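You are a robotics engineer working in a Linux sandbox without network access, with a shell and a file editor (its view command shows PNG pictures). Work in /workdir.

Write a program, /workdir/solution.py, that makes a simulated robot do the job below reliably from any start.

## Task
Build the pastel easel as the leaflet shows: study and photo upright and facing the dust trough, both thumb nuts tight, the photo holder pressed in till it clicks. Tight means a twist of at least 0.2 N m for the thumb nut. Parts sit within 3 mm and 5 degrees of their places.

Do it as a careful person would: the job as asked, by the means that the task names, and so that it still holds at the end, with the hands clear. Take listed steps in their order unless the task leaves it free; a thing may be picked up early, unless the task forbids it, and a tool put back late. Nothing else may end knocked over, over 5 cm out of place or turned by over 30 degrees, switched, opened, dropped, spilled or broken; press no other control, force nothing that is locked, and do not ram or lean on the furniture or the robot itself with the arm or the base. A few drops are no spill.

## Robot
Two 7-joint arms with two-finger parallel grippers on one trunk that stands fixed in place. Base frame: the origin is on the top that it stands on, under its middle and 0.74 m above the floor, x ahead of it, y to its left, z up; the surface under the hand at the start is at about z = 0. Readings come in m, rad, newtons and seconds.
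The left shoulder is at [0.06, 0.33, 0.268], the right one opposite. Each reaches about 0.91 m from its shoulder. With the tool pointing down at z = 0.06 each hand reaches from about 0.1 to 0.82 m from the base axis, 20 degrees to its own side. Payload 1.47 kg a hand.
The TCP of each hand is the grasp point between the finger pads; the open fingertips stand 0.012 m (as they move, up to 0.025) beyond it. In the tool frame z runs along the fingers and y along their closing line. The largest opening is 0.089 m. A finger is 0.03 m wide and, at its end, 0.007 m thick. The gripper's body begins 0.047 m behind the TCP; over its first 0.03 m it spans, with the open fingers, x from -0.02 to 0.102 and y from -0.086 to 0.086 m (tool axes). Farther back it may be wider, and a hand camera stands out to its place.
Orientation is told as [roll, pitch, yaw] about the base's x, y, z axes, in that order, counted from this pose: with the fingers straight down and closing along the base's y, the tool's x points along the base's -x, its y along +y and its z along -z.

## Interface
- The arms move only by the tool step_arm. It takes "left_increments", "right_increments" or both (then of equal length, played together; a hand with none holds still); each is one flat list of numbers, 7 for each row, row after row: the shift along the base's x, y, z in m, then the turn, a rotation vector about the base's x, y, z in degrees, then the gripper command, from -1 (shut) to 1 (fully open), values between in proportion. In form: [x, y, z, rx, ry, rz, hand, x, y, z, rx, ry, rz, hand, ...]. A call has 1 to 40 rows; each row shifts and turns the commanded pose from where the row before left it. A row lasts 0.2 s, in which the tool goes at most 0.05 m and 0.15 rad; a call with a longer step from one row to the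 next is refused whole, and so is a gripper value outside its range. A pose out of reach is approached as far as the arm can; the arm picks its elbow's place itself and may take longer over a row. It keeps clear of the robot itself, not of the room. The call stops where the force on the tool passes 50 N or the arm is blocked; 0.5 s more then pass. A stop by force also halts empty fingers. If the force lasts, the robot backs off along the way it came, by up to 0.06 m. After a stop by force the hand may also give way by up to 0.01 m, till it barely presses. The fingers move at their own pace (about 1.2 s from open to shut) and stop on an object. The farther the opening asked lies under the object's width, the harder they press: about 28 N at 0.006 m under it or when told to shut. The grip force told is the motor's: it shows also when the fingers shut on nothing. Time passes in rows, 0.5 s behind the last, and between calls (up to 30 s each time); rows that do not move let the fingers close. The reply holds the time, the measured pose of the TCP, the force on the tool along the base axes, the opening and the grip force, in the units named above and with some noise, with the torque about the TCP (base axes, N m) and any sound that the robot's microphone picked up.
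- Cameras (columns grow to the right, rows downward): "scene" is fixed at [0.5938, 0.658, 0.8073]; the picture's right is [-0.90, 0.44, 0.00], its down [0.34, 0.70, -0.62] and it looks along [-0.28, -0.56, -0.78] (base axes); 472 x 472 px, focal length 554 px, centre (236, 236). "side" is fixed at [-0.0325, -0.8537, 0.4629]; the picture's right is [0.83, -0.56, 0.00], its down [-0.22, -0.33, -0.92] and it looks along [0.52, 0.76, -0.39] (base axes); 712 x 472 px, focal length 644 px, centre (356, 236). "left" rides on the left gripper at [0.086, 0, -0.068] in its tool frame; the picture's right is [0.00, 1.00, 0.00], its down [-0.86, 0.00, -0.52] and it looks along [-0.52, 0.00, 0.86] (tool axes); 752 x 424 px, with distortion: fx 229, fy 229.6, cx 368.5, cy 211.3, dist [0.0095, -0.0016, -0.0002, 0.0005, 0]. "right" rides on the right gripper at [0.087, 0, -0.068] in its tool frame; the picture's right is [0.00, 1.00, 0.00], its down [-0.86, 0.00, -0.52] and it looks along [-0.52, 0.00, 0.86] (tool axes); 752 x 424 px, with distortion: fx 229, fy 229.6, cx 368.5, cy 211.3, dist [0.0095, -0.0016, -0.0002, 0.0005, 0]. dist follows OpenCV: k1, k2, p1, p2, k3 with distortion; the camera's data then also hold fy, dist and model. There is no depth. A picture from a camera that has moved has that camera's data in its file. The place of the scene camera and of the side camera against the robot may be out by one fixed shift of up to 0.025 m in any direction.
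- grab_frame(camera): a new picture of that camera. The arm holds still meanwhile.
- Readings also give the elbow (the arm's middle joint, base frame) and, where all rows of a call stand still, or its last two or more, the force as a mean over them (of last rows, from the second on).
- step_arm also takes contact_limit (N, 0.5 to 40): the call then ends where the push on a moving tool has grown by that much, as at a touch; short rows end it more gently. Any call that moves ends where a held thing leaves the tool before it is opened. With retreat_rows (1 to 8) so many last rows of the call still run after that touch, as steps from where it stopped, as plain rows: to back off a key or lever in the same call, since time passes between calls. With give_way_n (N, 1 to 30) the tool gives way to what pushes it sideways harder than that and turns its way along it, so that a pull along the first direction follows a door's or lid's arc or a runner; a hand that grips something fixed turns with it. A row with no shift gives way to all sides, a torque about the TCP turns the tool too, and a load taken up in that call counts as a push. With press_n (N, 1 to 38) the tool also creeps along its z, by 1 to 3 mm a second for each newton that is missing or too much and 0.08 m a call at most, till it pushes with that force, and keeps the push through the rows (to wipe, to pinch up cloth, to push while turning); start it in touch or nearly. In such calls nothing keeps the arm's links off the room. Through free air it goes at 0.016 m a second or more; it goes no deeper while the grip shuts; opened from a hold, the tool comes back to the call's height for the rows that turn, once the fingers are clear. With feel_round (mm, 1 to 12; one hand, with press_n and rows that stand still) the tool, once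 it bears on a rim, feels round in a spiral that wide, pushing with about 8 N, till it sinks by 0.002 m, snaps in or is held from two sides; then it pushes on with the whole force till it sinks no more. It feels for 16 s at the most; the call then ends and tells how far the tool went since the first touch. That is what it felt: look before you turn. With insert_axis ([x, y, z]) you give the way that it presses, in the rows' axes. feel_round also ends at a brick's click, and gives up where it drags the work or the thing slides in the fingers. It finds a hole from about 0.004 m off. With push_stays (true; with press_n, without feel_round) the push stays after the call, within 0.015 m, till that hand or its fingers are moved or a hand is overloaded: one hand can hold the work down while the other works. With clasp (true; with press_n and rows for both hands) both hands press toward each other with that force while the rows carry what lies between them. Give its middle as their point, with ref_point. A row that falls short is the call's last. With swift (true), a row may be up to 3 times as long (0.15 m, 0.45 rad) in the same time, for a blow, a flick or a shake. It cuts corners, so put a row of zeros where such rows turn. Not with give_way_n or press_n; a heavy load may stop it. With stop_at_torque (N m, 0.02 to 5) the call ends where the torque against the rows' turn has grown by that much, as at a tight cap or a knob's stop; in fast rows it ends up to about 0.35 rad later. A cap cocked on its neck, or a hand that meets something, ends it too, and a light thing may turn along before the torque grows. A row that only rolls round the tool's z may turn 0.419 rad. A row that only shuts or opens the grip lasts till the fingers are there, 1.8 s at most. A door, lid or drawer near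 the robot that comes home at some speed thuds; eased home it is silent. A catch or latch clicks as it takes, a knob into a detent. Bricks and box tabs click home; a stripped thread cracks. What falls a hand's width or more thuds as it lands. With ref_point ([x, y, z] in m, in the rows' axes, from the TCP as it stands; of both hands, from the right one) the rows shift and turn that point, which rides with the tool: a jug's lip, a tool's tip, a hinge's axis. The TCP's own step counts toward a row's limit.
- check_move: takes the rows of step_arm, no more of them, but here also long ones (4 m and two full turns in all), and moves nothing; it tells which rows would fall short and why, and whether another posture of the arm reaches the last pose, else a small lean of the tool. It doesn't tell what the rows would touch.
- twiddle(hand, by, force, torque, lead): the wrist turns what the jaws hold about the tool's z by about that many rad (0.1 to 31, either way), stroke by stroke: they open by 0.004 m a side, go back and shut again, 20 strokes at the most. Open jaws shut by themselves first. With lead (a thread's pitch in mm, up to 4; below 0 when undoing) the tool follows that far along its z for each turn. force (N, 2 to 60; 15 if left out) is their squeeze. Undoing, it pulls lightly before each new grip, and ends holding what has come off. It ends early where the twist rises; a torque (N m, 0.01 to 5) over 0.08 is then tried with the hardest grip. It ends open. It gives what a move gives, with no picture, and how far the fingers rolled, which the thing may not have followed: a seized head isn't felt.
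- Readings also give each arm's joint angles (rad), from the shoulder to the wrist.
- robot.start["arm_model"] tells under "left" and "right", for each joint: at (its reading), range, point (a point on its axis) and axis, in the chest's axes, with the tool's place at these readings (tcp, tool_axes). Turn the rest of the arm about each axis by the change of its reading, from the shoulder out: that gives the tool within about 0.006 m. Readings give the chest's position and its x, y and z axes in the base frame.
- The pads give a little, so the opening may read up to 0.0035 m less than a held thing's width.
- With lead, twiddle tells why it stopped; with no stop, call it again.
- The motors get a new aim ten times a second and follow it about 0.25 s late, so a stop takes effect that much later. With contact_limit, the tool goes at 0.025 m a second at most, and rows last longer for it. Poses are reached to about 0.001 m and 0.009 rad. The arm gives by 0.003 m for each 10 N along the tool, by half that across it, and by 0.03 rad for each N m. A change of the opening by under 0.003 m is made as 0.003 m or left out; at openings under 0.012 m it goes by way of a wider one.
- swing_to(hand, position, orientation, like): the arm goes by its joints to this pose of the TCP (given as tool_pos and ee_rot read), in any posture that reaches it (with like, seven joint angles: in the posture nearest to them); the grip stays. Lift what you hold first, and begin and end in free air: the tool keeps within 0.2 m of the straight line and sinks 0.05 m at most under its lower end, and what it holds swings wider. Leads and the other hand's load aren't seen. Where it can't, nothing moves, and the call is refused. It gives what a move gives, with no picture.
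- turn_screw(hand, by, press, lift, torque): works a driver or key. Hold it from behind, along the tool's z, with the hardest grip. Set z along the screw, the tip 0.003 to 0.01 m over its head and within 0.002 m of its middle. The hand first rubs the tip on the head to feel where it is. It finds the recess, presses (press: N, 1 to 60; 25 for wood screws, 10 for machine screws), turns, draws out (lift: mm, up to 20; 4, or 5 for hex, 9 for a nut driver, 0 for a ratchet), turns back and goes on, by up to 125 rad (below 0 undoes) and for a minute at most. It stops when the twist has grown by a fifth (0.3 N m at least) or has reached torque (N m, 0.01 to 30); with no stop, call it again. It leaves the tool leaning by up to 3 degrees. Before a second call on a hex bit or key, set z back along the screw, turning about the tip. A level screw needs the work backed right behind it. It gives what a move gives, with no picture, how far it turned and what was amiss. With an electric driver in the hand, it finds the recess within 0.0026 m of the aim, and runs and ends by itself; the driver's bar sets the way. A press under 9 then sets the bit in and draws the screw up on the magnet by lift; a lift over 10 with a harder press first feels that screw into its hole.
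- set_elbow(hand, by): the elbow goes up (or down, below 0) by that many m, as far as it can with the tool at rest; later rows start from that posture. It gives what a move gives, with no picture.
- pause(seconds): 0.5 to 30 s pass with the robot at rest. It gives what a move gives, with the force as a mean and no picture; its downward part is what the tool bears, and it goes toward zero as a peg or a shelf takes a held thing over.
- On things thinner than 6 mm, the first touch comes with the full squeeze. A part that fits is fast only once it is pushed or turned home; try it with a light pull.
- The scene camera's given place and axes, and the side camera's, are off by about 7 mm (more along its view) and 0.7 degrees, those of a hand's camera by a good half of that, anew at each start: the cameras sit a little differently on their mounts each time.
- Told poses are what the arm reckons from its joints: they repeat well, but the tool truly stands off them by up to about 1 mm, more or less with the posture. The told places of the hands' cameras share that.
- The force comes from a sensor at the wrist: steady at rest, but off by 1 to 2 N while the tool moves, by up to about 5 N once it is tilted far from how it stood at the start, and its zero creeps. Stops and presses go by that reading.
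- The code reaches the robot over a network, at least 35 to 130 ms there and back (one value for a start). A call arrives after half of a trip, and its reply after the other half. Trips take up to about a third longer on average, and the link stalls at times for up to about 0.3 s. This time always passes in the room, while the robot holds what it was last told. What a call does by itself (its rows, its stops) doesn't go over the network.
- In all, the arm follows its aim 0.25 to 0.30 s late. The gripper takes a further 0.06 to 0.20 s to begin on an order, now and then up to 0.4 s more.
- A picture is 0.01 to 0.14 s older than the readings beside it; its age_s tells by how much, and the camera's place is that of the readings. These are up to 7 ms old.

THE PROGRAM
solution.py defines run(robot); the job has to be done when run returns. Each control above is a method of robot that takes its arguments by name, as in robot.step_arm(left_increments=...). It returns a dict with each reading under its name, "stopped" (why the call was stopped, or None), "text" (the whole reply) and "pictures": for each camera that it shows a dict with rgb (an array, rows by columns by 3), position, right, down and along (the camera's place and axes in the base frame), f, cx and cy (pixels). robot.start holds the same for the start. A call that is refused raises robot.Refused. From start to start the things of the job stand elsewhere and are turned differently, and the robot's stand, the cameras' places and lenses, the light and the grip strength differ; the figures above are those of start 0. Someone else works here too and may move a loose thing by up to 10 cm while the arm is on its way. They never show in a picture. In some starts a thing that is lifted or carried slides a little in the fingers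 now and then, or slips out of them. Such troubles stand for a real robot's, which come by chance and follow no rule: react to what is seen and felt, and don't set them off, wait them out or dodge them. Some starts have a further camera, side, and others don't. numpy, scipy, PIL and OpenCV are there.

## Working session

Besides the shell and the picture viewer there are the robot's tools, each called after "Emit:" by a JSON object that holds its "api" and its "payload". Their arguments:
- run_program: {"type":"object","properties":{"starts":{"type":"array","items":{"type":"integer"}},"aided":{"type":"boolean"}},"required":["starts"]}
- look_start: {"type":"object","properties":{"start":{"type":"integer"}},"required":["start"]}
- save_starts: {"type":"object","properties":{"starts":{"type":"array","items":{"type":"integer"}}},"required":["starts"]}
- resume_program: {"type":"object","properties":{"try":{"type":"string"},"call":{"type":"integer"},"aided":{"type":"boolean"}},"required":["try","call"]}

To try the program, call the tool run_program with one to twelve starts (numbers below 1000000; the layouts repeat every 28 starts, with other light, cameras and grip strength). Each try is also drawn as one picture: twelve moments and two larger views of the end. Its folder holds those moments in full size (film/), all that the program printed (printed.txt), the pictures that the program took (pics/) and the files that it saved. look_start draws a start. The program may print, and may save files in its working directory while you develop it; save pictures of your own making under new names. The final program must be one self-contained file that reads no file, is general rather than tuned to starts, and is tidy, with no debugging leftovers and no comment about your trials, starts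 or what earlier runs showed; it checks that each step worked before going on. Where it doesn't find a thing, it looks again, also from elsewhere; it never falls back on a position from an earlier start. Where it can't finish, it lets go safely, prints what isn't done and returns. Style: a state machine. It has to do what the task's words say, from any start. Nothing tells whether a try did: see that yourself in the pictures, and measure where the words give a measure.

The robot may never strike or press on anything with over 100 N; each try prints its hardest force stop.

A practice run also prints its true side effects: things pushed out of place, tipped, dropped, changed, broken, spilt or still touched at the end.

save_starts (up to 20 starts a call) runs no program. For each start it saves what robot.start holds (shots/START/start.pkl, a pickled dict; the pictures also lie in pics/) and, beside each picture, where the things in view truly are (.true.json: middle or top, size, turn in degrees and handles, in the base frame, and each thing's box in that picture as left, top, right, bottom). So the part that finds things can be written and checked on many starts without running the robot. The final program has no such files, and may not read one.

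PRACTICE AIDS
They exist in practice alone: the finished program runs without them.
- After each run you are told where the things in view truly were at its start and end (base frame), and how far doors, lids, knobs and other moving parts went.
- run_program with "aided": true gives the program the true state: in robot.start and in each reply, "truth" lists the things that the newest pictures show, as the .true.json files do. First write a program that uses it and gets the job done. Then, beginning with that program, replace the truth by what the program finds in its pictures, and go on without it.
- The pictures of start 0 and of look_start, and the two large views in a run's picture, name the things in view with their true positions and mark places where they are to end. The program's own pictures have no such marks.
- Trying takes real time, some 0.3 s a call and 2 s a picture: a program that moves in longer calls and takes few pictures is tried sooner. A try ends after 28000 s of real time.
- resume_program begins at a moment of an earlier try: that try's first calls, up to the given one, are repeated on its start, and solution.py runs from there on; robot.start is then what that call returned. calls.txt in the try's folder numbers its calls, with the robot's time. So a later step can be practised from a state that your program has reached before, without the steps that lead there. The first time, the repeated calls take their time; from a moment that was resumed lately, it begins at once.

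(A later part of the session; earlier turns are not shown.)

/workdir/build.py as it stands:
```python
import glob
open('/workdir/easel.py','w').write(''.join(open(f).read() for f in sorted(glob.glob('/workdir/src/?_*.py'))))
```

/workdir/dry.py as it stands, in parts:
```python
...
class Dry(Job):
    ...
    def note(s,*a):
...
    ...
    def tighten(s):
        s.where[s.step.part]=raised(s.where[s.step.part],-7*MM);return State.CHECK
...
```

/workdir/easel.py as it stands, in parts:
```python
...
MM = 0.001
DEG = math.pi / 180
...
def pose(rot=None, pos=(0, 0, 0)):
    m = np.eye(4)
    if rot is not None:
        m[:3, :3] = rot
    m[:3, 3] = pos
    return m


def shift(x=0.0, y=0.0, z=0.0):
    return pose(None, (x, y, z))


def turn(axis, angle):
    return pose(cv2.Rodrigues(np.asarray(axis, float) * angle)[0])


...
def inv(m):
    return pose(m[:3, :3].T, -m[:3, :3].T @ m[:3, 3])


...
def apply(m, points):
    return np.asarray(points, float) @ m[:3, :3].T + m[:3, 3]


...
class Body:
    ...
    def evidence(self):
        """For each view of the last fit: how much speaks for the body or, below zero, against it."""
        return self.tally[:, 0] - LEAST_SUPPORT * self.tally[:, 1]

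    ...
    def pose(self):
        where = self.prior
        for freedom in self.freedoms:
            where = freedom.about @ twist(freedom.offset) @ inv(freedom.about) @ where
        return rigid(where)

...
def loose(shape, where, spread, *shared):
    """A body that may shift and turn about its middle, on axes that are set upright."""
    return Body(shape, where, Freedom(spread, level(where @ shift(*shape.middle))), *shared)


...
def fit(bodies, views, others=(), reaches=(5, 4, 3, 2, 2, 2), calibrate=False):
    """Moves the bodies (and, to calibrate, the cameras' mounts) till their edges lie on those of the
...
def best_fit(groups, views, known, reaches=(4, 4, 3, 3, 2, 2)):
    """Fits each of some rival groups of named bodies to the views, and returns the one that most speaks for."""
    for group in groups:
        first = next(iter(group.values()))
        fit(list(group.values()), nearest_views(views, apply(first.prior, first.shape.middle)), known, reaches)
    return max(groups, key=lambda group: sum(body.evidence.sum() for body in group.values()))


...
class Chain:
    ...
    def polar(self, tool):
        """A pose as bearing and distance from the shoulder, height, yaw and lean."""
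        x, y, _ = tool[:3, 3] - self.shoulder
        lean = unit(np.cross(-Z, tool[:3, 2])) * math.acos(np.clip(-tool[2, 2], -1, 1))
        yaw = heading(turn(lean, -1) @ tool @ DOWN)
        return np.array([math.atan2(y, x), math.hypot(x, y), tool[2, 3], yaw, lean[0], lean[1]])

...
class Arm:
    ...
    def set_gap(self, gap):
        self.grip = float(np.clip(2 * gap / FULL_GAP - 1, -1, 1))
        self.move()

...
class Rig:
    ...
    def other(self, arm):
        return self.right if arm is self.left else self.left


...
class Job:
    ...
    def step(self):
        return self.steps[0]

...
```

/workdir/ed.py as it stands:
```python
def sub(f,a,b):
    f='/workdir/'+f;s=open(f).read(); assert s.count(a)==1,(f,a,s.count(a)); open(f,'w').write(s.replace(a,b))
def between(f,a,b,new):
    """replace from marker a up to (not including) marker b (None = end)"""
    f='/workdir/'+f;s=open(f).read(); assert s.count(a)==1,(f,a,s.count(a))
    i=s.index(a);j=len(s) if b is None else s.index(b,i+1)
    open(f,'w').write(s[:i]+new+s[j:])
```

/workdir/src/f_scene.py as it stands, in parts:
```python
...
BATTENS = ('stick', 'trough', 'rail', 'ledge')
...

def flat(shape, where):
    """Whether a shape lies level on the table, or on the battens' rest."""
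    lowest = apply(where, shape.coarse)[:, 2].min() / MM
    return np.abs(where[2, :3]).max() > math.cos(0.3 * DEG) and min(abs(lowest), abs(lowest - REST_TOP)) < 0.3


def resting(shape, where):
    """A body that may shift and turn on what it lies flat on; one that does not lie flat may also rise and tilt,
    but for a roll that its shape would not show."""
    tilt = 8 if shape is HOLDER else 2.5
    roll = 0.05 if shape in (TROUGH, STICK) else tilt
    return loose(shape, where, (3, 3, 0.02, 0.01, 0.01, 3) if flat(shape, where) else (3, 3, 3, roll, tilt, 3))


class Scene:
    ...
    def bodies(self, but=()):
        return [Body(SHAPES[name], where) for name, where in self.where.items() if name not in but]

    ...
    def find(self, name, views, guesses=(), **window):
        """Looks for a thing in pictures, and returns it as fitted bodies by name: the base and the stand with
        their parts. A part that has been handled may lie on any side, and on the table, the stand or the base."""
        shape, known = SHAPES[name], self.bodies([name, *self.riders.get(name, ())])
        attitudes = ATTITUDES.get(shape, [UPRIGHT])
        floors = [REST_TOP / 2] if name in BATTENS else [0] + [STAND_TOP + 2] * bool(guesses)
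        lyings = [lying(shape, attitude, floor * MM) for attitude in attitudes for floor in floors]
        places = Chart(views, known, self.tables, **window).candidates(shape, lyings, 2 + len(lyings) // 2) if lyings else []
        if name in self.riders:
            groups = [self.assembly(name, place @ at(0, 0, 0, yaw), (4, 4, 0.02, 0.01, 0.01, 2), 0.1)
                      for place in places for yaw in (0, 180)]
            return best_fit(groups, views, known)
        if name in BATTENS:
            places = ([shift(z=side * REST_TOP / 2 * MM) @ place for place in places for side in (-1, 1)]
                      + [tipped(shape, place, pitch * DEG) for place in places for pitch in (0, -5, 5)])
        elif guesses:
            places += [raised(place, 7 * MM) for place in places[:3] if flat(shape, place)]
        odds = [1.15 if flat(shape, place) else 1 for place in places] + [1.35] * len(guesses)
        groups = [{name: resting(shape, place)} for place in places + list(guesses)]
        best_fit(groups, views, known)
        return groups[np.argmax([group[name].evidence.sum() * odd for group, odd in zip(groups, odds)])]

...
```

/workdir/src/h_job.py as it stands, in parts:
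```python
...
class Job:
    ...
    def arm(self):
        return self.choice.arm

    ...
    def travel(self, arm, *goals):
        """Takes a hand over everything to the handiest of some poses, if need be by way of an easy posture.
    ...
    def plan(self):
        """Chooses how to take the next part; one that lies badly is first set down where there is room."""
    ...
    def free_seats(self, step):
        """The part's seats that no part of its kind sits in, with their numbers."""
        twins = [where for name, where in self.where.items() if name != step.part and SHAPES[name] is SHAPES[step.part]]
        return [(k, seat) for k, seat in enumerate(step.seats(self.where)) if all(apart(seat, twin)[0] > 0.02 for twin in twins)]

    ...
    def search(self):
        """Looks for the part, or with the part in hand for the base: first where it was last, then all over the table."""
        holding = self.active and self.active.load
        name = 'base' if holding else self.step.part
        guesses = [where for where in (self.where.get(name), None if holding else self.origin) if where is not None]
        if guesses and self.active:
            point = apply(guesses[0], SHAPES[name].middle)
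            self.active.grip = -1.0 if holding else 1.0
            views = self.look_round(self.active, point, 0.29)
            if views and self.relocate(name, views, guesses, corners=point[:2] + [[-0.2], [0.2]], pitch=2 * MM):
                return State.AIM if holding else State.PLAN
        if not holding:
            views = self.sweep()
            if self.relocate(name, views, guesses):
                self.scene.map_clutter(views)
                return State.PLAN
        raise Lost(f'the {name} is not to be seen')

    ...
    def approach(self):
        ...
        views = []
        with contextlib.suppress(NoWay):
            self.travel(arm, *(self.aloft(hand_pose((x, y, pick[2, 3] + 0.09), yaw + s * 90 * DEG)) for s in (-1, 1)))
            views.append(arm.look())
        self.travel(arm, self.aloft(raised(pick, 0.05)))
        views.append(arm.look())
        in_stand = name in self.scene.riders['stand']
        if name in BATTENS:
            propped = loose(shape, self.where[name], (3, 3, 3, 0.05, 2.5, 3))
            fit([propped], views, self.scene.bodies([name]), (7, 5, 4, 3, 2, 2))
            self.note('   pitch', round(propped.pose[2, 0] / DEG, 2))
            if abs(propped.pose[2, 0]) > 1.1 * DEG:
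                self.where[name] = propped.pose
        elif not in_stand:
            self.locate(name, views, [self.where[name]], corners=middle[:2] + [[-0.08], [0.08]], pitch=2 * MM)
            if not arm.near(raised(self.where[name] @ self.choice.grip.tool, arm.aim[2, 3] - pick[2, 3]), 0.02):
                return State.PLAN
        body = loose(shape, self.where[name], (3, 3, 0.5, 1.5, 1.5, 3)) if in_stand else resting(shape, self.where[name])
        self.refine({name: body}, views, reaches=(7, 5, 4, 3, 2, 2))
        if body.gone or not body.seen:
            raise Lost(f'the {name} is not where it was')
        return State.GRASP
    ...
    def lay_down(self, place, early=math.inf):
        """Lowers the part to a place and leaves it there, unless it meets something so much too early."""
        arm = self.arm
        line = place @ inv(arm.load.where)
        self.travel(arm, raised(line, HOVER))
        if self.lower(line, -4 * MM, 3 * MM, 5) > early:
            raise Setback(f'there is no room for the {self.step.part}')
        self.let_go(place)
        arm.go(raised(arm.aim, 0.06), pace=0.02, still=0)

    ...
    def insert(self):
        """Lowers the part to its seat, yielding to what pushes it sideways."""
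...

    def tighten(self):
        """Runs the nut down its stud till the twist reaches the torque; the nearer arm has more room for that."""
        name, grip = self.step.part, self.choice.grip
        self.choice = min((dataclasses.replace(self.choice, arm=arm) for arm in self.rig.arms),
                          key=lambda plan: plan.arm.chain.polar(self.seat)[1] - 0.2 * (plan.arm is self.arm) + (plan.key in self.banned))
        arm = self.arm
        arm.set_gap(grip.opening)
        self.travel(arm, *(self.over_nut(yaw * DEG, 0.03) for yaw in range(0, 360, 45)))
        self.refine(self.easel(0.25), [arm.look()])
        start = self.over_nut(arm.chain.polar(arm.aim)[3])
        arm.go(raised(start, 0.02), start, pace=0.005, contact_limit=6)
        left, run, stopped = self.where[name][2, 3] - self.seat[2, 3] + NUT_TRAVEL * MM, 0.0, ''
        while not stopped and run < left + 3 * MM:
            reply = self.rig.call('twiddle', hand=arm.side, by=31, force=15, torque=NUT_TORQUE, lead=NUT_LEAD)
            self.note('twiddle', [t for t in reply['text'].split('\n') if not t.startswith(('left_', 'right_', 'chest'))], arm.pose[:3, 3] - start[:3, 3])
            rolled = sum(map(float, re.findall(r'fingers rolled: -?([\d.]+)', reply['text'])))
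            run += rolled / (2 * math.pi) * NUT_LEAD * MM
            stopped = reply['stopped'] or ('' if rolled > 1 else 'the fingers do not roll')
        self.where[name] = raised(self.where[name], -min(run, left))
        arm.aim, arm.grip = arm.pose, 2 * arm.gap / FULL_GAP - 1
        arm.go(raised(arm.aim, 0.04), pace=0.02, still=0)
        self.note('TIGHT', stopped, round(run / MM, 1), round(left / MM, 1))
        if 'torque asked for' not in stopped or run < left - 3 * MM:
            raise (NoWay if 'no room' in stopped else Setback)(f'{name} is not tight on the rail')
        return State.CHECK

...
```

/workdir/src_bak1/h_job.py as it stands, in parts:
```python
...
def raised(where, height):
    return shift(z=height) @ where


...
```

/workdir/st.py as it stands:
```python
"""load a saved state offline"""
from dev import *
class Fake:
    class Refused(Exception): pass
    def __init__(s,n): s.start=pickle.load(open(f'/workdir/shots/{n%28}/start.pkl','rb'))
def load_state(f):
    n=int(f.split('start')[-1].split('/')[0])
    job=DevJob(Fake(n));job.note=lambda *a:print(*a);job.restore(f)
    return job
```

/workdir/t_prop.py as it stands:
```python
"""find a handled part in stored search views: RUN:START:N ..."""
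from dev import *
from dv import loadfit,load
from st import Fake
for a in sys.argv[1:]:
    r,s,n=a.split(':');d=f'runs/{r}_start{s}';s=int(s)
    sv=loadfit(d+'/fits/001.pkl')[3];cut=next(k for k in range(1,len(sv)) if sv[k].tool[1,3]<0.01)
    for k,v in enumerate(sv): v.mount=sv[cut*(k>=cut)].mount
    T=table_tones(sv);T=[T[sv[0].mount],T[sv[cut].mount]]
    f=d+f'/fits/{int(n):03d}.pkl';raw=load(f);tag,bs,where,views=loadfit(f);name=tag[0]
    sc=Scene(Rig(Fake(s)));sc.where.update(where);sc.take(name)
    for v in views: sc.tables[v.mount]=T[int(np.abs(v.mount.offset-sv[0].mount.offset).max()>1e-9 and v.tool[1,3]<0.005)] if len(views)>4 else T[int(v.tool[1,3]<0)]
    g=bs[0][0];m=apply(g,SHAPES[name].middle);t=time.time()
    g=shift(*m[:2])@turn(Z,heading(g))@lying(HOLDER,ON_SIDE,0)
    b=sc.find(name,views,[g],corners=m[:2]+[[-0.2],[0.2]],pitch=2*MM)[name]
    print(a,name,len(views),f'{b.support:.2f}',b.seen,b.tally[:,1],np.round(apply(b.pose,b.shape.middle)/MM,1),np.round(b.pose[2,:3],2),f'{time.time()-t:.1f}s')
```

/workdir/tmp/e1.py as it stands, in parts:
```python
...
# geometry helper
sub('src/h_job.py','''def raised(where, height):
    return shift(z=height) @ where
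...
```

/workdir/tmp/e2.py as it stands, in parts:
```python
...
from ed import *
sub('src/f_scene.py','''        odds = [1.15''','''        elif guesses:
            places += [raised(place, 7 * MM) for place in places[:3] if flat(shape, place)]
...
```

View /workdir/tmp/a.png

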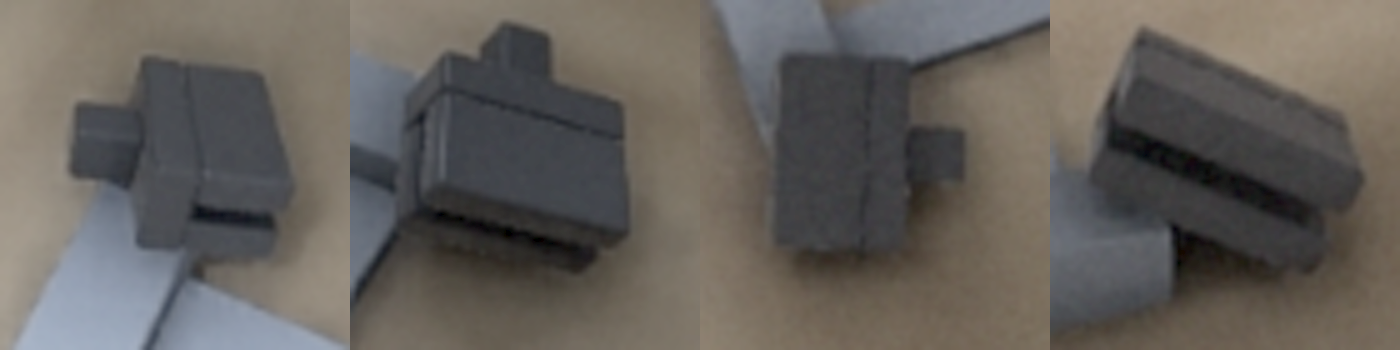

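```bash
cd /workdir && cat > tmp/e3.py <<'EOF'
import sys; sys.path.insert(0,'/workdir')
from ed import *
sub('src/f_scene.py','''            places += [raised(place, 7 * MM) for place in places[:3] if flat(shape, place)]
''','''            places += [pose for place in [place for place in places if flat(shape, place)][:2] for pose in propped(shape, place)]
'''.replace('[pose for','[where for').replace('for pose in','for where in'))
sub('src/f_scene.py','''def flat(shape, where):''','''def propped(shape, where):
    """A lying shape's poses with one side or another on something low."""
    middle, rise = shift(*apply(where, shape.middle)), 6.5 * MM
    return [raised(middle @ turn(axis, rise / shape.radius) @ inv(middle) @ where, rise)
            for axis in itertools.product((-1, 0, 1), (-1, 0, 1), [0])]


def flat(shape, where):''')
sub('src/h_job.py','''            propped = loose(shape, self.where[name], (3, 3, 3, 0.05, 2.5, 3))
            fit([propped], views, self.scene.bodies([name]), (7, 5, 4, 3, 2, 2))
            self.note('   pitch', round(propped.pose[2, 0] / DEG, 2))
            if abs(propped.pose[2, 0]) > 1.1 * DEG:
                self.where[name] = propped.pose
''','''            free = loose(shape, self.where[name], (3, 3, 3, 0.05, 2.5, 3))
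            fit([free], views, self.scene.bodies([name]), (7, 5, 4, 3, 2, 2))
            self.note('   pitch', round(free.pose[2, 0] / DEG, 2))
            if abs(free.pose[2, 0]) > 1.1 * DEG:
                self.where[name] = free.pose
''')
EOF
python tmp/e3.py; python build.py; python t_prop.py 021:23:56 021:23:58 021:23:59 021:23:62 021:26:57 021:26:59 021:26:60 021:26:66; python t_close.py runs/021_start1[6-9] runs/021_start2[0-7] | cut -c1-120
```

```text
021:23:56 holder 2 0.69 True [79. 99.] [ 225.8 -181.6   16.3] [-0.31  0.93 -0.22] 1.4s
021:23:58 holder 3 0.74 True [69. 88. 93.] [ 225.7 -181.7   16. ] [-0.34  0.91 -0.22] 1.7s
021:23:59 holder 2 0.55 True [112. 105.] [ 224.2 -179.9   15.5] [-0.33  0.93 -0.14] 1.5s
021:23:62 holder 2 0.72 True [95. 77.] [ 225.4 -181.6   18. ] [-0.45  0.88 -0.17] 1.5s
021:26:57 holder 2 0.54 True [48. 79.] [375.5   5.4   8. ] [-0.  1.  0.] 1.5s
021:26:59 holder 3 0.67 True [100.  80.  96.] [376.6   7.7   8. ] [-0.  1. -0.] 1.7s
021:26:60 holder 2 0.45 False [81. 79.] [376.9   7.8   8. ] [-0.  1.  0.] 1.4s
021:26:66 holder 2 0.43 False [82. 78.] [376.4   7.7   8. ] [-0.  1.  0.] 1.4s
021_start16/fits/054 0.65 [84. 81.] (array([ 0.6, -1.1, -0. ]), -1) [-0.  1. -0.] 0.8s
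021_start16/fits/054 0.66 [84. 81.] (array([ 0.6, -1.1, -0. ]), -1) [-0.  1. -0.] 0.8s
021_start16/fits/055 0.75 [34. 83.] (array([ 0.1, -1.4, -0. ]), -1) [-0.  1. -0.] 0.8s
021_start16/fits/055 0.73 [34. 83.] (array([ 0.2, -1.3, -0. ]), -2) [-0.  1. -0.] 0.8s
021_start17/fits/054 0.85 [57. 79.] (array([-0.4,  0.7, -0. ]), 0) [-0.  1. -0.] 0.8s
021_start17/fits/054 0.85 [57. 79.] (array([-0.4,  0.7, -0. ]), 0) [-0.  1. -0.] 0.8s
021_start17/fits/055 0.85 [57. 79.] (array([-0.4,  0.7, -0. ]), 0) [-0.  1. -0.] 0.8s
021_start17/fits/055 0.82 [72. 95.] (array([-0.3,  0.5,  0.5]), 0) [-0.02  1.   -0.02] 0.8s
021_start18/fits/058 0.71 [81. 95.] (array([-0.5, -0.3, -0. ]), 0) [-0.  1.  0.] 0.8s
021_start18/fits/058 0.59 [81. 95.] (array([-0.9,  1. , -0. ]), -1) [-0.  1.  0.] 0.8s
021_start18/fits/059 0.72 [82. 95.] (array([-0.5, -0.4, -0. ]), 0) [-0.  1.  0.] 0.8s
021_start18/fits/059 0.72 [81. 95.] (array([-0.5, -0.2, -0. ]), 0) [-0.  1.  0.] 0.8s
021_start19/fits/054 0.75 [48. 83.] (array([-0.5, -0.3, -0. ]), 1) [-0.  1. -0.] 0.8s
021_start19/fits/054 0.73 [73. 95.] (array([ 0.2, -0.3,  0.4]), 1) [-0.09  0.99 -0.09] 0.8s
021_start19/fits/055 0.75 [48. 83.] (array([-0.5, -0.3, -0. ]), 1) [-0.  1. -0.] 0.8s
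021_start19/fits/055 0.75 [92. 79.] (array([-0.6, -0.1,  1.7]), 0) [0.04 1.   0.04] 0.8s
021_start21/fits/054 0.74 [80. 79.] (array([ 0. , -1.4, -0. ]), 1) [ 0.  1. -0.] 0.8s
021_start21/fits/054 0.75 [80. 79.] (array([ 0.1, -1.4, -0. ]), 1) [ 0.  1. -0.] 0.8s
021_start21/fits/055 0.75 [80. 79.] (array([ 0.1, -1.5, -0. ]), 1) [ 0.  1. -0.] 0.9s
021_start21/fits/055 0.75 [80. 79.] (array([ 0.1, -1.5, -0. ]), 1) [ 0.  1. -0.] 0.8s
021_start22/fits/054 0.70 [57. 79.] (array([-0. ,  0.5, -0. ]), 0) [0. 1. 0.] 0.8s
021_start22/fits/054 0.55 [69. 79.] (array([-10.7,   0.6,  -0. ]), -179) [-0.  1. -0.] 0.8s
021_start22/fits/055 0.70 [57. 79.] (array([-0. ,  0.5, -0. ]), 0) [0. 1. 0.] 0.8s
021_start22/fits/055 0.55 [69. 79.] (array([-10.7,   0.6,  -0. ]), -180) [-0.  1. -0.] 0.8s
021_start23/fits/054 0.75 [79. 80.] (array([ 0.3, -0.3, -0. ]), 0) [-0.  1. -0.] 0.8s
021_start23/fits/054 0.75 [79. 80.] (array([ 0.3, -0.4, -0. ]), 0) [-0.  1. -0.] 0.8s
021_start23/fits/055 0.75 [79. 80.] (array([ 0.2, -0.4, -0. ]), 0) [-0.  1. -0.] 0.8s
021_start23/fits/055 0.74 [112.  81.] (array([-0. , -0.6,  1. ]), 0) [-0.02  1.    0.05] 0.8s
021_start24/fits/054 0.77 [80. 99.] (array([-0.9, -0.2, -0. ]), 0) [-0.  1. -0.] 0.8s
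021_start24/fits/054 0.77 [81. 99.] (array([-1. , -0.2, -0. ]), 0) [-0.  1. -0.] 0.8s
021_start24/fits/055 0.77 [80. 99.] (array([-1. , -0.3, -0. ]), 0) [-0.  1. -0.] 0.8s
021_start24/fits/055 0.77 [81. 99.] (array([-1. , -0.3, -0. ]), 0) [-0.  1. -0.] 0.8s
021_start25/fits/054 0.83 [93. 85.] (array([-0.2,  0.2, -0. ]), 0) [ 0.  1. -0.] 0.8s
021_start25/fits/054 0.82 [93. 85.] (array([-0.2,  0.2, -0. ]), -1) [-0.  1. -0.] 0.8s
021_start25/fits/055 0.82 [93. 85.] (array([-0.2,  0.2, -0. ]), 0) [-0.  1. -0.] 0.8s
021_start25/fits/055 0.82 [93. 85.] (array([-0.2,  0.2, -0. ]), -1) [-0.  1. -0.] 0.8s
021_start26/fits/055 0.86 [68. 75.] (array([ 0.3, -0.9,  0. ]), 1) [ 0.  1. -0.] 0.8s
021_start26/fits/055 0.86 [68. 75.] (array([ 0.3, -0.8,  0. ]), 1) [ 0.  1. -0.] 0.8s
021_start26/fits/056 0.86 [68. 75.] (array([ 0.3, -0.8,  0. ]), 1) [ 0.  1. -0.] 0.8s
021_start26/fits/056 0.86 [68. 75.] (array([ 0.3, -0.8,  0. ]), 1) [ 0.  1. -0.] 0.8s
021_start27/fits/054 0.75 [113. 100.] (array([-0.1, -0.7,  2.6]), -1) [0.09 0.99 0.07] 0.8s
021_start27/fits/054 0.74 [90. 93.] (array([-0.2, -0.7,  2.2]), -1) [0.08 0.99 0.07] 0.8s
021_start27/fits/055 0.77 [48. 79.] (array([ 0.1, -0.5, -0. ]), -1) [-0.  1.  0.] 0.8s
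021_start27/fits/055 0.71 [ 87. 100.] (array([ 0. , -0.5,  2.1]), -2) [0.03 1.   0.08] 0.8s
```

```bash
cd /workdir && cat > tmp/e4.py <<'EOF'
import sys; sys.path.insert(0,'/workdir')
from ed import *
between('src/f_scene.py','def propped(shape, where):','def flat(shape, where):','''def look_alikes(shape, where):
    """Poses that are easily taken for that of a lying shape: end for end, or propped on something low."""
    middle, rise = shift(*apply(where, shape.hull[0].mean(0))), 6.5 * MM
    props = [raised(turn(axis, rise / shape.radius), rise) for axis in itertools.product((-1, 0, 1), (-1, 0, 1), [0])]
    return [middle @ change @ inv(middle) @ where for change in [turn(Z, math.pi)] + props]


''')
between('src/f_scene.py','        elif guesses:\n','    def map_clutter','''        odds = [1.15 if flat(shape, place) else 1 for place in places] + [1.35] * len(guesses)
        groups = [{name: resting(shape, place)} for place in places + list(guesses)]
        best_fit(groups, views, known)
        best = groups[np.argmax([group[name].evidence.sum() * odd for group, odd in zip(groups, odds)])]
        if guesses and lyings and name not in BATTENS and best[name].support < 0.62:
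            rival = best_fit([{name: resting(shape, place)} for place in look_alikes(shape, best[name].pose)], views, known)
            best = rival if rival[name].support > best[name].support + 0.07 else best
        return best

''')
EOF
python tmp/e4.py; python build.py; python t_prop.py 021:23:56 021:23:58 021:23:59 021:23:62 021:26:57 021:26:59 021:26:60 021:26:66; python t_close.py runs/021_start1[6-9] runs/021_start2[0-7] | cut -c1-120 | grep -v '\[ *-*0\.  *1\.  *-*0\.\]'; python t_close.py runs/021_start22 runs/021_start18
```

```text
021:23:56 holder 2 0.64 True [105.  99.] [ 226.  -181.8   16.1] [-0.3   0.92 -0.24] 1.3s
021:23:58 holder 3 0.63 True [101.  79.  81.] [ 225.  -180.5    8. ] [-0.  1. -0.] 1.3s
021:23:59 holder 2 0.57 True [102. 105.] [ 225.  -180.9   16.8] [-0.29  0.95 -0.13] 1.3s
021:23:62 holder 2 0.61 True [112.  91.] [ 225.5 -182.    16.8] [-0.3   0.91 -0.28] 1.3s
021:26:57 holder 2 0.73 True [106.  76.] [377.1   5.4  13.1] [-0.29  0.95  0.15] 1.3s
021:26:59 holder 3 0.67 True [100.  80.  96.] [376.6   7.7   8. ] [-0.  1. -0.] 1.3s
021:26:60 holder 2 0.67 True [93. 84.] [376.4   7.2  13.9] [-0.37  0.92  0.12] 1.3s
021:26:66 holder 2 0.64 True [95. 72.] [376.5   7.1  14.1] [-0.37  0.92  0.12] 1.3s
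021_start22/fits/054 0.63 [110.  81.] (array([-10.8,   0.4,   1. ]), -179) [-0.08  1.   -0.06] 0.7s
021_start22/fits/055 0.63 [110.  79.] (array([-10.8,   0.3,   1.1]), -179) [-0.08  1.   -0.06] 0.7s
021_start22/fits/054 0.70 [57. 79.] (array([-0. ,  0.5, -0. ]), 0) [0. 1. 0.] 0.6s
021_start22/fits/054 0.63 [110.  81.] (array([-10.8,   0.4,   1. ]), -179) [-0.08  1.   -0.06] 0.7s
021_start22/fits/055 0.70 [57. 79.] (array([-0. ,  0.5, -0. ]), 0) [0. 1. 0.] 0.6s
021_start22/fits/055 0.63 [110.  79.] (array([-10.8,   0.3,   1.1]), -179) [-0.08  1.   -0.06] 0.7s
021_start18/fits/058 0.71 [81. 95.] (array([-0.5, -0.3, -0. ]), 0) [-0.  1.  0.] 0.6s
021_start18/fits/058 0.59 [81. 95.] (array([-0.9,  1. , -0. ]), -1) [-0.  1.  0.] 0.7s
021_start18/fits/059 0.72 [82. 95.] (array([-0.5, -0.4, -0. ]), 0) [-0.  1.  0.] 0.6s
021_start18/fits/059 0.72 [81. 95.] (array([-0.5, -0.2, -0. ]), 0) [-0.  1.  0.] 0.6s
```

```bash
cd /workdir && cat > tmp/e5.py <<'EOF'
import sys; sys.path.insert(0,'/workdir')
from ed import *
sub('src/f_scene.py','''            rival = best_fit([{name: resting(shape, place)} for place in look_alikes(shape, best[name].pose)], views, known)
            best = rival if rival[name].support > best[name].support + 0.07 else best
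''','''            rivals = [{name: resting(shape, place)} for place in look_alikes(shape, best[name].pose)]
            best_fit(rivals, views, known)
            best = max([best] + rivals, key=lambda group: group[name].support + 0.07 * (group is best))
''')
EOF
python tmp/e5.py; python build.py; python t_prop.py 021:23:56 021:23:59 021:23:62 021:26:57 021:26:60 021:26:66;  python t_close.py runs/021_start22 runs/021_start18; cat dry.py | head -70
```

```text
021:23:56 holder 2 0.64 True [105.  99.] [ 226.  -181.8   16.1] [-0.3   0.92 -0.24] 1.3s
021:23:59 holder 2 0.57 True [102. 105.] [ 225.  -180.9   16.8] [-0.29  0.95 -0.13] 1.4s
021:23:62 holder 2 0.63 True [91. 57.] [ 225.2 -180.3   18. ] [ 0.08  0.99 -0.09] 1.3s
021:26:57 holder 2 0.73 True [106.  76.] [377.1   5.4  13.1] [-0.29  0.95  0.15] 1.3s
021:26:60 holder 2 0.67 True [93. 84.] [376.4   7.2  13.9] [-0.37  0.92  0.12] 1.3s
021:26:66 holder 2 0.64 True [95. 72.] [376.5   7.1  14.1] [-0.37  0.92  0.12] 1.3s
021_start22/fits/054 0.70 [57. 79.] (array([-0. ,  0.5, -0. ]), 0) [0. 1. 0.] 0.6s
021_start22/fits/054 0.70 [57. 79.] (array([-0.1,  0.5, -0. ]), 0) [-0.  1.  0.] 0.7s
021_start22/fits/055 0.70 [57. 79.] (array([-0. ,  0.5, -0. ]), 0) [0. 1. 0.] 0.6s
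021_start22/fits/055 0.70 [57. 79.] (array([-0. ,  0.5, -0. ]), 0) [-0.  1.  0.] 0.7s
021_start18/fits/058 0.71 [81. 95.] (array([-0.5, -0.3, -0. ]), 0) [-0.  1.  0.] 0.6s
021_start18/fits/058 0.59 [81. 95.] (array([-0.9,  1. , -0. ]), -1) [-0.  1.  0.] 0.7s
021_start18/fits/059 0.72 [82. 95.] (array([-0.5, -0.4, -0. ]), 0) [-0.  1.  0.] 0.5s
021_start18/fits/059 0.72 [81. 95.] (array([-0.5, -0.2, -0. ]), 0) [-0.  1.  0.] 0.6s
"""kinematic dry run: dry.py START[:x,y,yaw of holder] ...  (uses tmp/survN.pkl when there)"""
from dev import *
from st import Fake
import types
class B:
    seen=True;gone=False
    def __init__(s,p=None,shape=None): s.pose=p;s.shape=shape
def put(arm,q,p):
    r=arm.rig.reading;r[arm.side+'_joint angles']=q;r[arm.side+'_tool_pos']=p[:3,3].copy()
    r[arm.side+'_ee_rot']=Rotation.from_matrix((p@DOWN)[:3,:3]).as_euler('xyz')
def fine(a,way):
    out=[]
    for b in way:
        d,t=apart(a,b);n=1+int(max(d/0.03,t/0.15));out+=[between(a,b,(k+1)/n) for k in range(n)];a=b
    return out
def move(arm,*way,**k):
    if way:
        q=arm.chain.follow(arm.joints,fine(arm.aim,way))
        if not q: return 'unreachable'
        arm.rig.job.rows+=len(arm.rows(way,k.get('pace',0.045),1))+3
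        put(arm,q[-1],way[-1]);arm.aim=way[-1]
    c=arm.rig.job.choice
    arm.rig.reading[arm.side+'_finger_gap']=max((arm.grip+1)/2*FULL_GAP,c.grip.width if c and arm.grip==-1 else 0)
def raise_elbow(arm):
    q=arm.joints
    if abs(q[4])<0.3: return
    for _ in range(60):
        tool,pts,ax=arm.chain.forward(q);J=np.vstack([np.cross(ax,tool[:3,3]-pts).T,ax.T]);n=np.linalg.svd(J)[2][-1]*0.04
        h=[arm.chain.forward(q+s*n)[1][3,2] for s in(-1,0,1)]
        if np.argmax(h)==1: break
        r=arm.chain.follow(q+n*(np.argmax(h)-1),[arm.aim])
        if not r: break
        q=r[0]
    put(arm,q,arm.aim)
def swing(arm,goal):
    q=np.array(EASY_POSTURE);q=arm.chain.follow(q,fine(arm.chain.forward(q)[0],[goal]))[-1];put(arm,q,goal);arm.aim=goal;arm.rig.job.out.append('swing')
Arm.swing=swing
Body.seen=True;Body.gone=False
Arm.move=move;Arm.raise_elbow=raise_elbow;Arm.look=lambda a:None
Arm.can_follow=lambda a,way:bool(a.chain.follow(a.joints,fine(a.aim,way)))
class Dry(Job):
    rows=0
    def note(s,*a):
        if a[0]=='plan': s.out+=[f"{a[1].replace(' ','')}{'' if s.step.depth else '>'}:{a[2]:.1f}{a[3][0]}{a[4]}"]*bool(a[2]>2 or a[1]=='holder' or os.environ.get('ALL'))
        elif a[0] in('SETBACK','UNWIND','BANNED'): s.out.append('['+(s.step.part if s.steps else '')+' '+' '.join(map(str,a[:1] if a[0]=='UNWIND' else a)).replace('SETBACK ','').replace('there is ','')+']')
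    def enter(s,st): pass
    def miss(s,t): pass
    def locate(s,*a,**k): return True
    def refine(s,bodies,*a,**k): return {n:B() for n in bodies}
    def has_slid(s,v): return False
    def held(s,v): return B(s.arm.load.where)
    def lower(s,line,h,pace,limit):
        s.active.go(raised(line,max(h,0)));s.rig.clicked=True;return max(h,0)
    def search(s): return State.PLAN
    def tighten(s):
        s.where[s.step.part]=raised(s.where[s.step.part],-7*MM);return State.CHECK
    def check(s):
        frame=s.where['base']@at(0,15,320)
        s.send_either([s.aloft(frame@at(0,0,0,yaw)@DOWN) for yaw in(90,50,130)])
        s.steps.pop(0);s.begin_step();return State.PLAN if s.steps else State.FINISH
    def report(s): s.out.append('DONE' if not s.steps else 'FAILED '+s.step.part)
def make(n):
    job=Dry(Fake(n));job.rig.job=job;job.out=[];job.surveyed=True;job.rig.reading=dict(job.rig.reading);t=truth_all(n)
    if os.path.exists(f'tmp/surv{n}.pkl'):
        w,job.scene.clutter,job.scene.bare=pickle.load(open(f'tmp/surv{n}.pkl','rb'));job.where.update(w)
        W=truth_where(t)
        if 'holder' in W: job.where['holder']=W['holder']
    else:
        job.where.update(fill(truth_where(t)));job.scene.clutter=truth_clutter(t)
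        job.scene.bare[35:95,45:155]=True
```

```bash
cd /workdir && cat > tmp/e6.py <<'EOF'
import sys; sys.path.insert(0,'/workdir')
from ed import *
sub('dry.py','''    def tighten(s):
        s.where[s.step.part]=raised(s.where[s.step.part],-7*MM);return State.CHECK
''','''    def tighten(s):
        s.rig.call=lambda *a,**k:dict(text='fingers rolled: 38.0',stopped='the twist at the wrist rose to the torque asked for')
        a=s.arm;r=Job.tighten(s);s.out.append(f"T{a.side[0]}{s.arm.side[0]}{s.arm.chain.polar(s.seat)[1]:.2f}/{s.rig.other(s.arm).chain.polar(s.seat)[1]:.2f}");return r
''')
EOF
python tmp/e6.py; time python dry.py $(seq 0 2 27) > tmp/d0.txt & python dry.py $(seq 1 2 27) > tmp/d1.txt; wait; cat tmp/d0.txt tmp/d1.txt | cut -c1-220
```

```text
Traceback (most recent call last):
  File "/workdir/dry.py", line 81, in <module>
    job.run(State.PLAN)
    ~~~~~~~^^^^^^^^^^^^
  File "/workdir/easel.py", line 1370, in run
    state = getattr(self, state.name.lower())()
  File "/workdir/easel.py", line 1697, in approach
    fit([free], views, self.scene.bodies([name]), (7, 5, 4, 3, 2, 2))
    ~~~^^^^^^^^^^^^^^^^^^^^^^^^^^^^^^^^^^^^^^^^^^^^^^^^^^^^^^^^^^^^^^
  File "/workdir/easel.py", line 482, in fit
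    samples = [(b, k, visible_edges(b, v, scene)) for b in bodies for k, v in enumerate(views)]
                      ~~~~~~~~~~~~~^^^^^^^^^^^^^
  File "/workdir/easel.py", line 426, in visible_edges
    where, camera = body.world(view), view.camera
                                      ^^^^^^^^^^^
AttributeError: 'NoneType' object has no attribute 'camera'
Traceback (most recent call last):
  File "/workdir/dry.py", line 81, in <module>
    job.run(State.PLAN)
    ~~~~~~~^^^^^^^^^^^^
  File "/workdir/easel.py", line 1370, in run
    state = getattr(self, state.name.lower())()
  File "/workdir/easel.py", line 1697, in approach
    fit([free], views, self.scene.bodies([name]), (7, 5, 4, 3, 2, 2))
    ~~~^^^^^^^^^^^^^^^^^^^^^^^^^^^^^^^^^^^^^^^^^^^^^^^^^^^^^^^^^^^^^^
  File "/workdir/easel.py", line 482, in fit
    samples = [(b, k, visible_edges(b, v, scene)) for b in bodies for k, v in enumerate(views)]
                      ~~~~~~~~~~~~~^^^^^^^^^^^^^
  File "/workdir/easel.py", line 426, in visible_edges
    where, camera = body.world(view), view.camera
                                      ^^^^^^^^^^^
AttributeError: 'NoneType' object has no attribute 'camera'

real	0m1.611s
user	0m1.560s
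sys	0m0.032s
```

```bash
cd /workdir && sed -i 's/^Body.seen=True;Body.gone=False/Body.seen=True;Body.gone=False;easel.fit=lambda *a,**k:None/' dry.py; time python dry.py $(seq 0 2 27) > tmp/d0.txt & python dry.py $(seq 1 2 27) > tmp/d1.txt; wait; cat tmp/d0.txt tmp/d1.txt | cut -c1-220
```

```text
0 Tll0.42/0.48 Tll0.46/0.28 [holder UNWIND] holder>:0.2l0 holder:2.6l2 trough:2.6r12 DONE DONE rows 2707 10s
2 nut1:3.0l5 Tll0.22/0.53 nut2:2.0l11 Tll0.41/0.56 holder:1.8l3 trough:2.6r12 DONE DONE rows 2574 7s
4 ledge:3.9r0 Tll0.47/0.50 Tll0.37/0.36 [holder UNWIND] swing holder>:0.2l35 holder:1.0l1 trough:3.1r12 DONE DONE rows 2702 11s
6 Tll0.28/0.45 Tll0.45/0.50 holder:1.6l2 trough:2.6r12 DONE DONE rows 2552 7s
8 Tll0.31/0.48 Tll0.52/0.45 holder:3.8l1 [holder BANNED] [holder UNWIND] holder:4.1l2 [holder BANNED] holder:3.9l1 [trough UNWIND] swing trough:6.1r4 [stick UNWIND] stick:9.4r0 DONE DONE rows 2847 9s
10 Tll0.26/0.45 Tll0.45/0.42 [holder UNWIND] swing holder>:0.1l0 holder:1.7l2 trough:2.6r12 DONE DONE rows 2707 10s
12 Tll0.55/0.48 Tll0.43/0.33 holder:5.0r1 trough:2.8r1 DONE DONE rows 2792 7s
14 Tll0.54/0.41 Tll0.39/0.55 holder:2.4l3 trough:2.6r0 DONE DONE rows 2659 6s
16 nut1:2.7l14 Tll0.34/0.56 Tll0.26/0.43 [holder UNWIND] swing holder>:3.0l46 holder:1.3l1 trough:2.6r1 DONE DONE rows 2750 13s
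18 Tll0.38/0.29 Tll0.20/0.49 holder:1.3l1 trough:2.6r1 DONE DONE rows 2648 7s
20 [ledge BANNED] ledge:2.5r1 rail:3.6r0 Tlr0.20/0.50 [nut 1 UNWIND] swing Tlr0.35/0.57 holder:1.6l3 trough:2.8r0 fork2:3.3l6 DONE DONE rows 3057 8s
22 Tll0.38/0.55 Tll0.30/0.41 holder:3.5l3 [holder BANNED] holder:2.2l3 trough:3.0r12 DONE DONE rows 2603 6s
24 [rail UNWIND] rail:6.3l1 Tll0.39/0.51 Tll0.31/0.38 [holder UNWIND] swing holder>:2.6l7 [holder UNWIND] swing holder:1.0l1 trough:2.9r1 DONE DONE rows 2708 12s
26 Tll0.20/0.56 Tll0.40/0.60 [holder UNWIND] swing holder>:1.8l106 holder:1.5l1 trough:4.8l12 fork2:2.5l7 DONE DONE rows 2547 10s
1 Tll0.51/0.47 Tll0.31/0.45 holder:2.8l2 trough:2.6r12 DONE DONE rows 2552 6s
3 Tll0.39/0.51 Tll0.25/0.44 holder:2.5l2 trough:5.1r4 DONE DONE rows 2620 7s
5 Tll0.37/0.38 Tlr0.17/0.52 holder:2.0l3 [holder BANNED] holder:4.3r3 [holder UNWIND] swing trough:2.7r13 DONE DONE rows 2943 7s
7 Tll0.39/0.54 Tll0.54/0.41 [holder UNWIND] holder:7.7l2 trough:2.6r0 stick:2.4r0 DONE DONE rows 2717 11s
9 Tll0.41/0.32 Tlr0.38/0.59 [holder UNWIND] swing holder>:0.4l70 holder:2.4l3 photo:3.2l1 trough:3.0r12 DONE DONE rows 2812 10s
11 Tll0.34/0.33 Tll0.44/0.42 holder:1.6l3 photo:3.9l1 trough:2.6r1 DONE DONE rows 2596 7s
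13 Tll0.37/0.55 Tll0.36/0.36 [holder UNWIND] swing holder:7.4l1 trough:4.8r0 DONE DONE rows 2603 13s
15 Tll0.55/0.40 Tll0.40/0.53 holder:3.0l2 trough:2.7r12 DONE DONE rows 2709 6s
17 nut1:2.2l0 Tll0.37/0.49 Tll0.27/0.40 [holder UNWIND] swing holder>:0.3l105 holder:2.4r3 [holder BANNED] holder:4.5l3 trough:4.6r12 DONE DONE rows 2926 14s
19 Tll0.50/0.39 Tll0.34/0.36 holder:3.4l1 trough:3.1r0 DONE DONE rows 2574 6s
21 study:2.4l1 Tll0.52/0.46 Tll0.35/0.57 [holder UNWIND] holder>:0.9l1 holder:2.4l2 trough:2.6r12 DONE DONE rows 2803 9s
23 Tll0.45/0.38 Tll0.32/0.56 [holder UNWIND] swing holder>:0.2l0 holder:1.9r3 [holder BANNED] holder:2.0r2 trough:2.6r12 DONE DONE rows 2865 11s
25 Tll0.26/0.43 Tll0.37/0.54 [holder UNWIND] swing holder>:0.1l70 holder:1.5l3 photo:2.5l0 trough:2.5r1 fork1:3.6l9 DONE DONE rows 2711 10s
27 Tll0.46/0.39 Tll0.40/0.27 holder:2.0l2 trough:2.6r12 DONE DONE rows 2613 8s
real	2m4.242s
user	2m3.206s
sys	0m0.126s
```

```bash
cd /workdir && cat > tmp/e7.py <<'EOF'
import sys; sys.path.insert(0,'/workdir')
from ed import *
between('src/h_job.py','    def tighten(self):','        arm = self.arm\n        arm.set_gap(grip.opening)\n        self.travel(arm, *(self.over_nut','''    def hindrance(self, plan):
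        """A cost for twiddling a nut: the hand has no room to roll close to the other arm's shoulder."""
        cramped = self.rig.other(plan.arm).chain.polar(self.seat)[1] < 0.25
        return 4 * (plan.key in self.banned) + 2 * cramped + (plan.arm is not self.arm)

    def tighten(self):
        """Runs the nut down its stud till the twist reaches the torque."""
        name, grip = self.step.part, self.choice.grip
        self.choice = min((dataclasses.replace(self.choice, arm=arm) for arm in self.rig.arms), key=self.hindrance)
''')
EOF
python tmp/e7.py; python build.py; python dry.py 5 20
```

```text
5 Tll0.37/0.38 Tlr0.17/0.52 holder:2.0l3 [holder BANNED] holder:4.3r3 [holder UNWIND] swing trough:2.7r13 DONE DONE rows 2943 8s
20 [ledge BANNED] ledge:2.5r1 rail:3.6r0 Tlr0.20/0.50 [nut 1 UNWIND] swing Tll0.57/0.35 holder:2.8r2 photo:3.7l1 trough:2.7r0 fork2:3.9l6 DONE DONE rows 2986 8s
```

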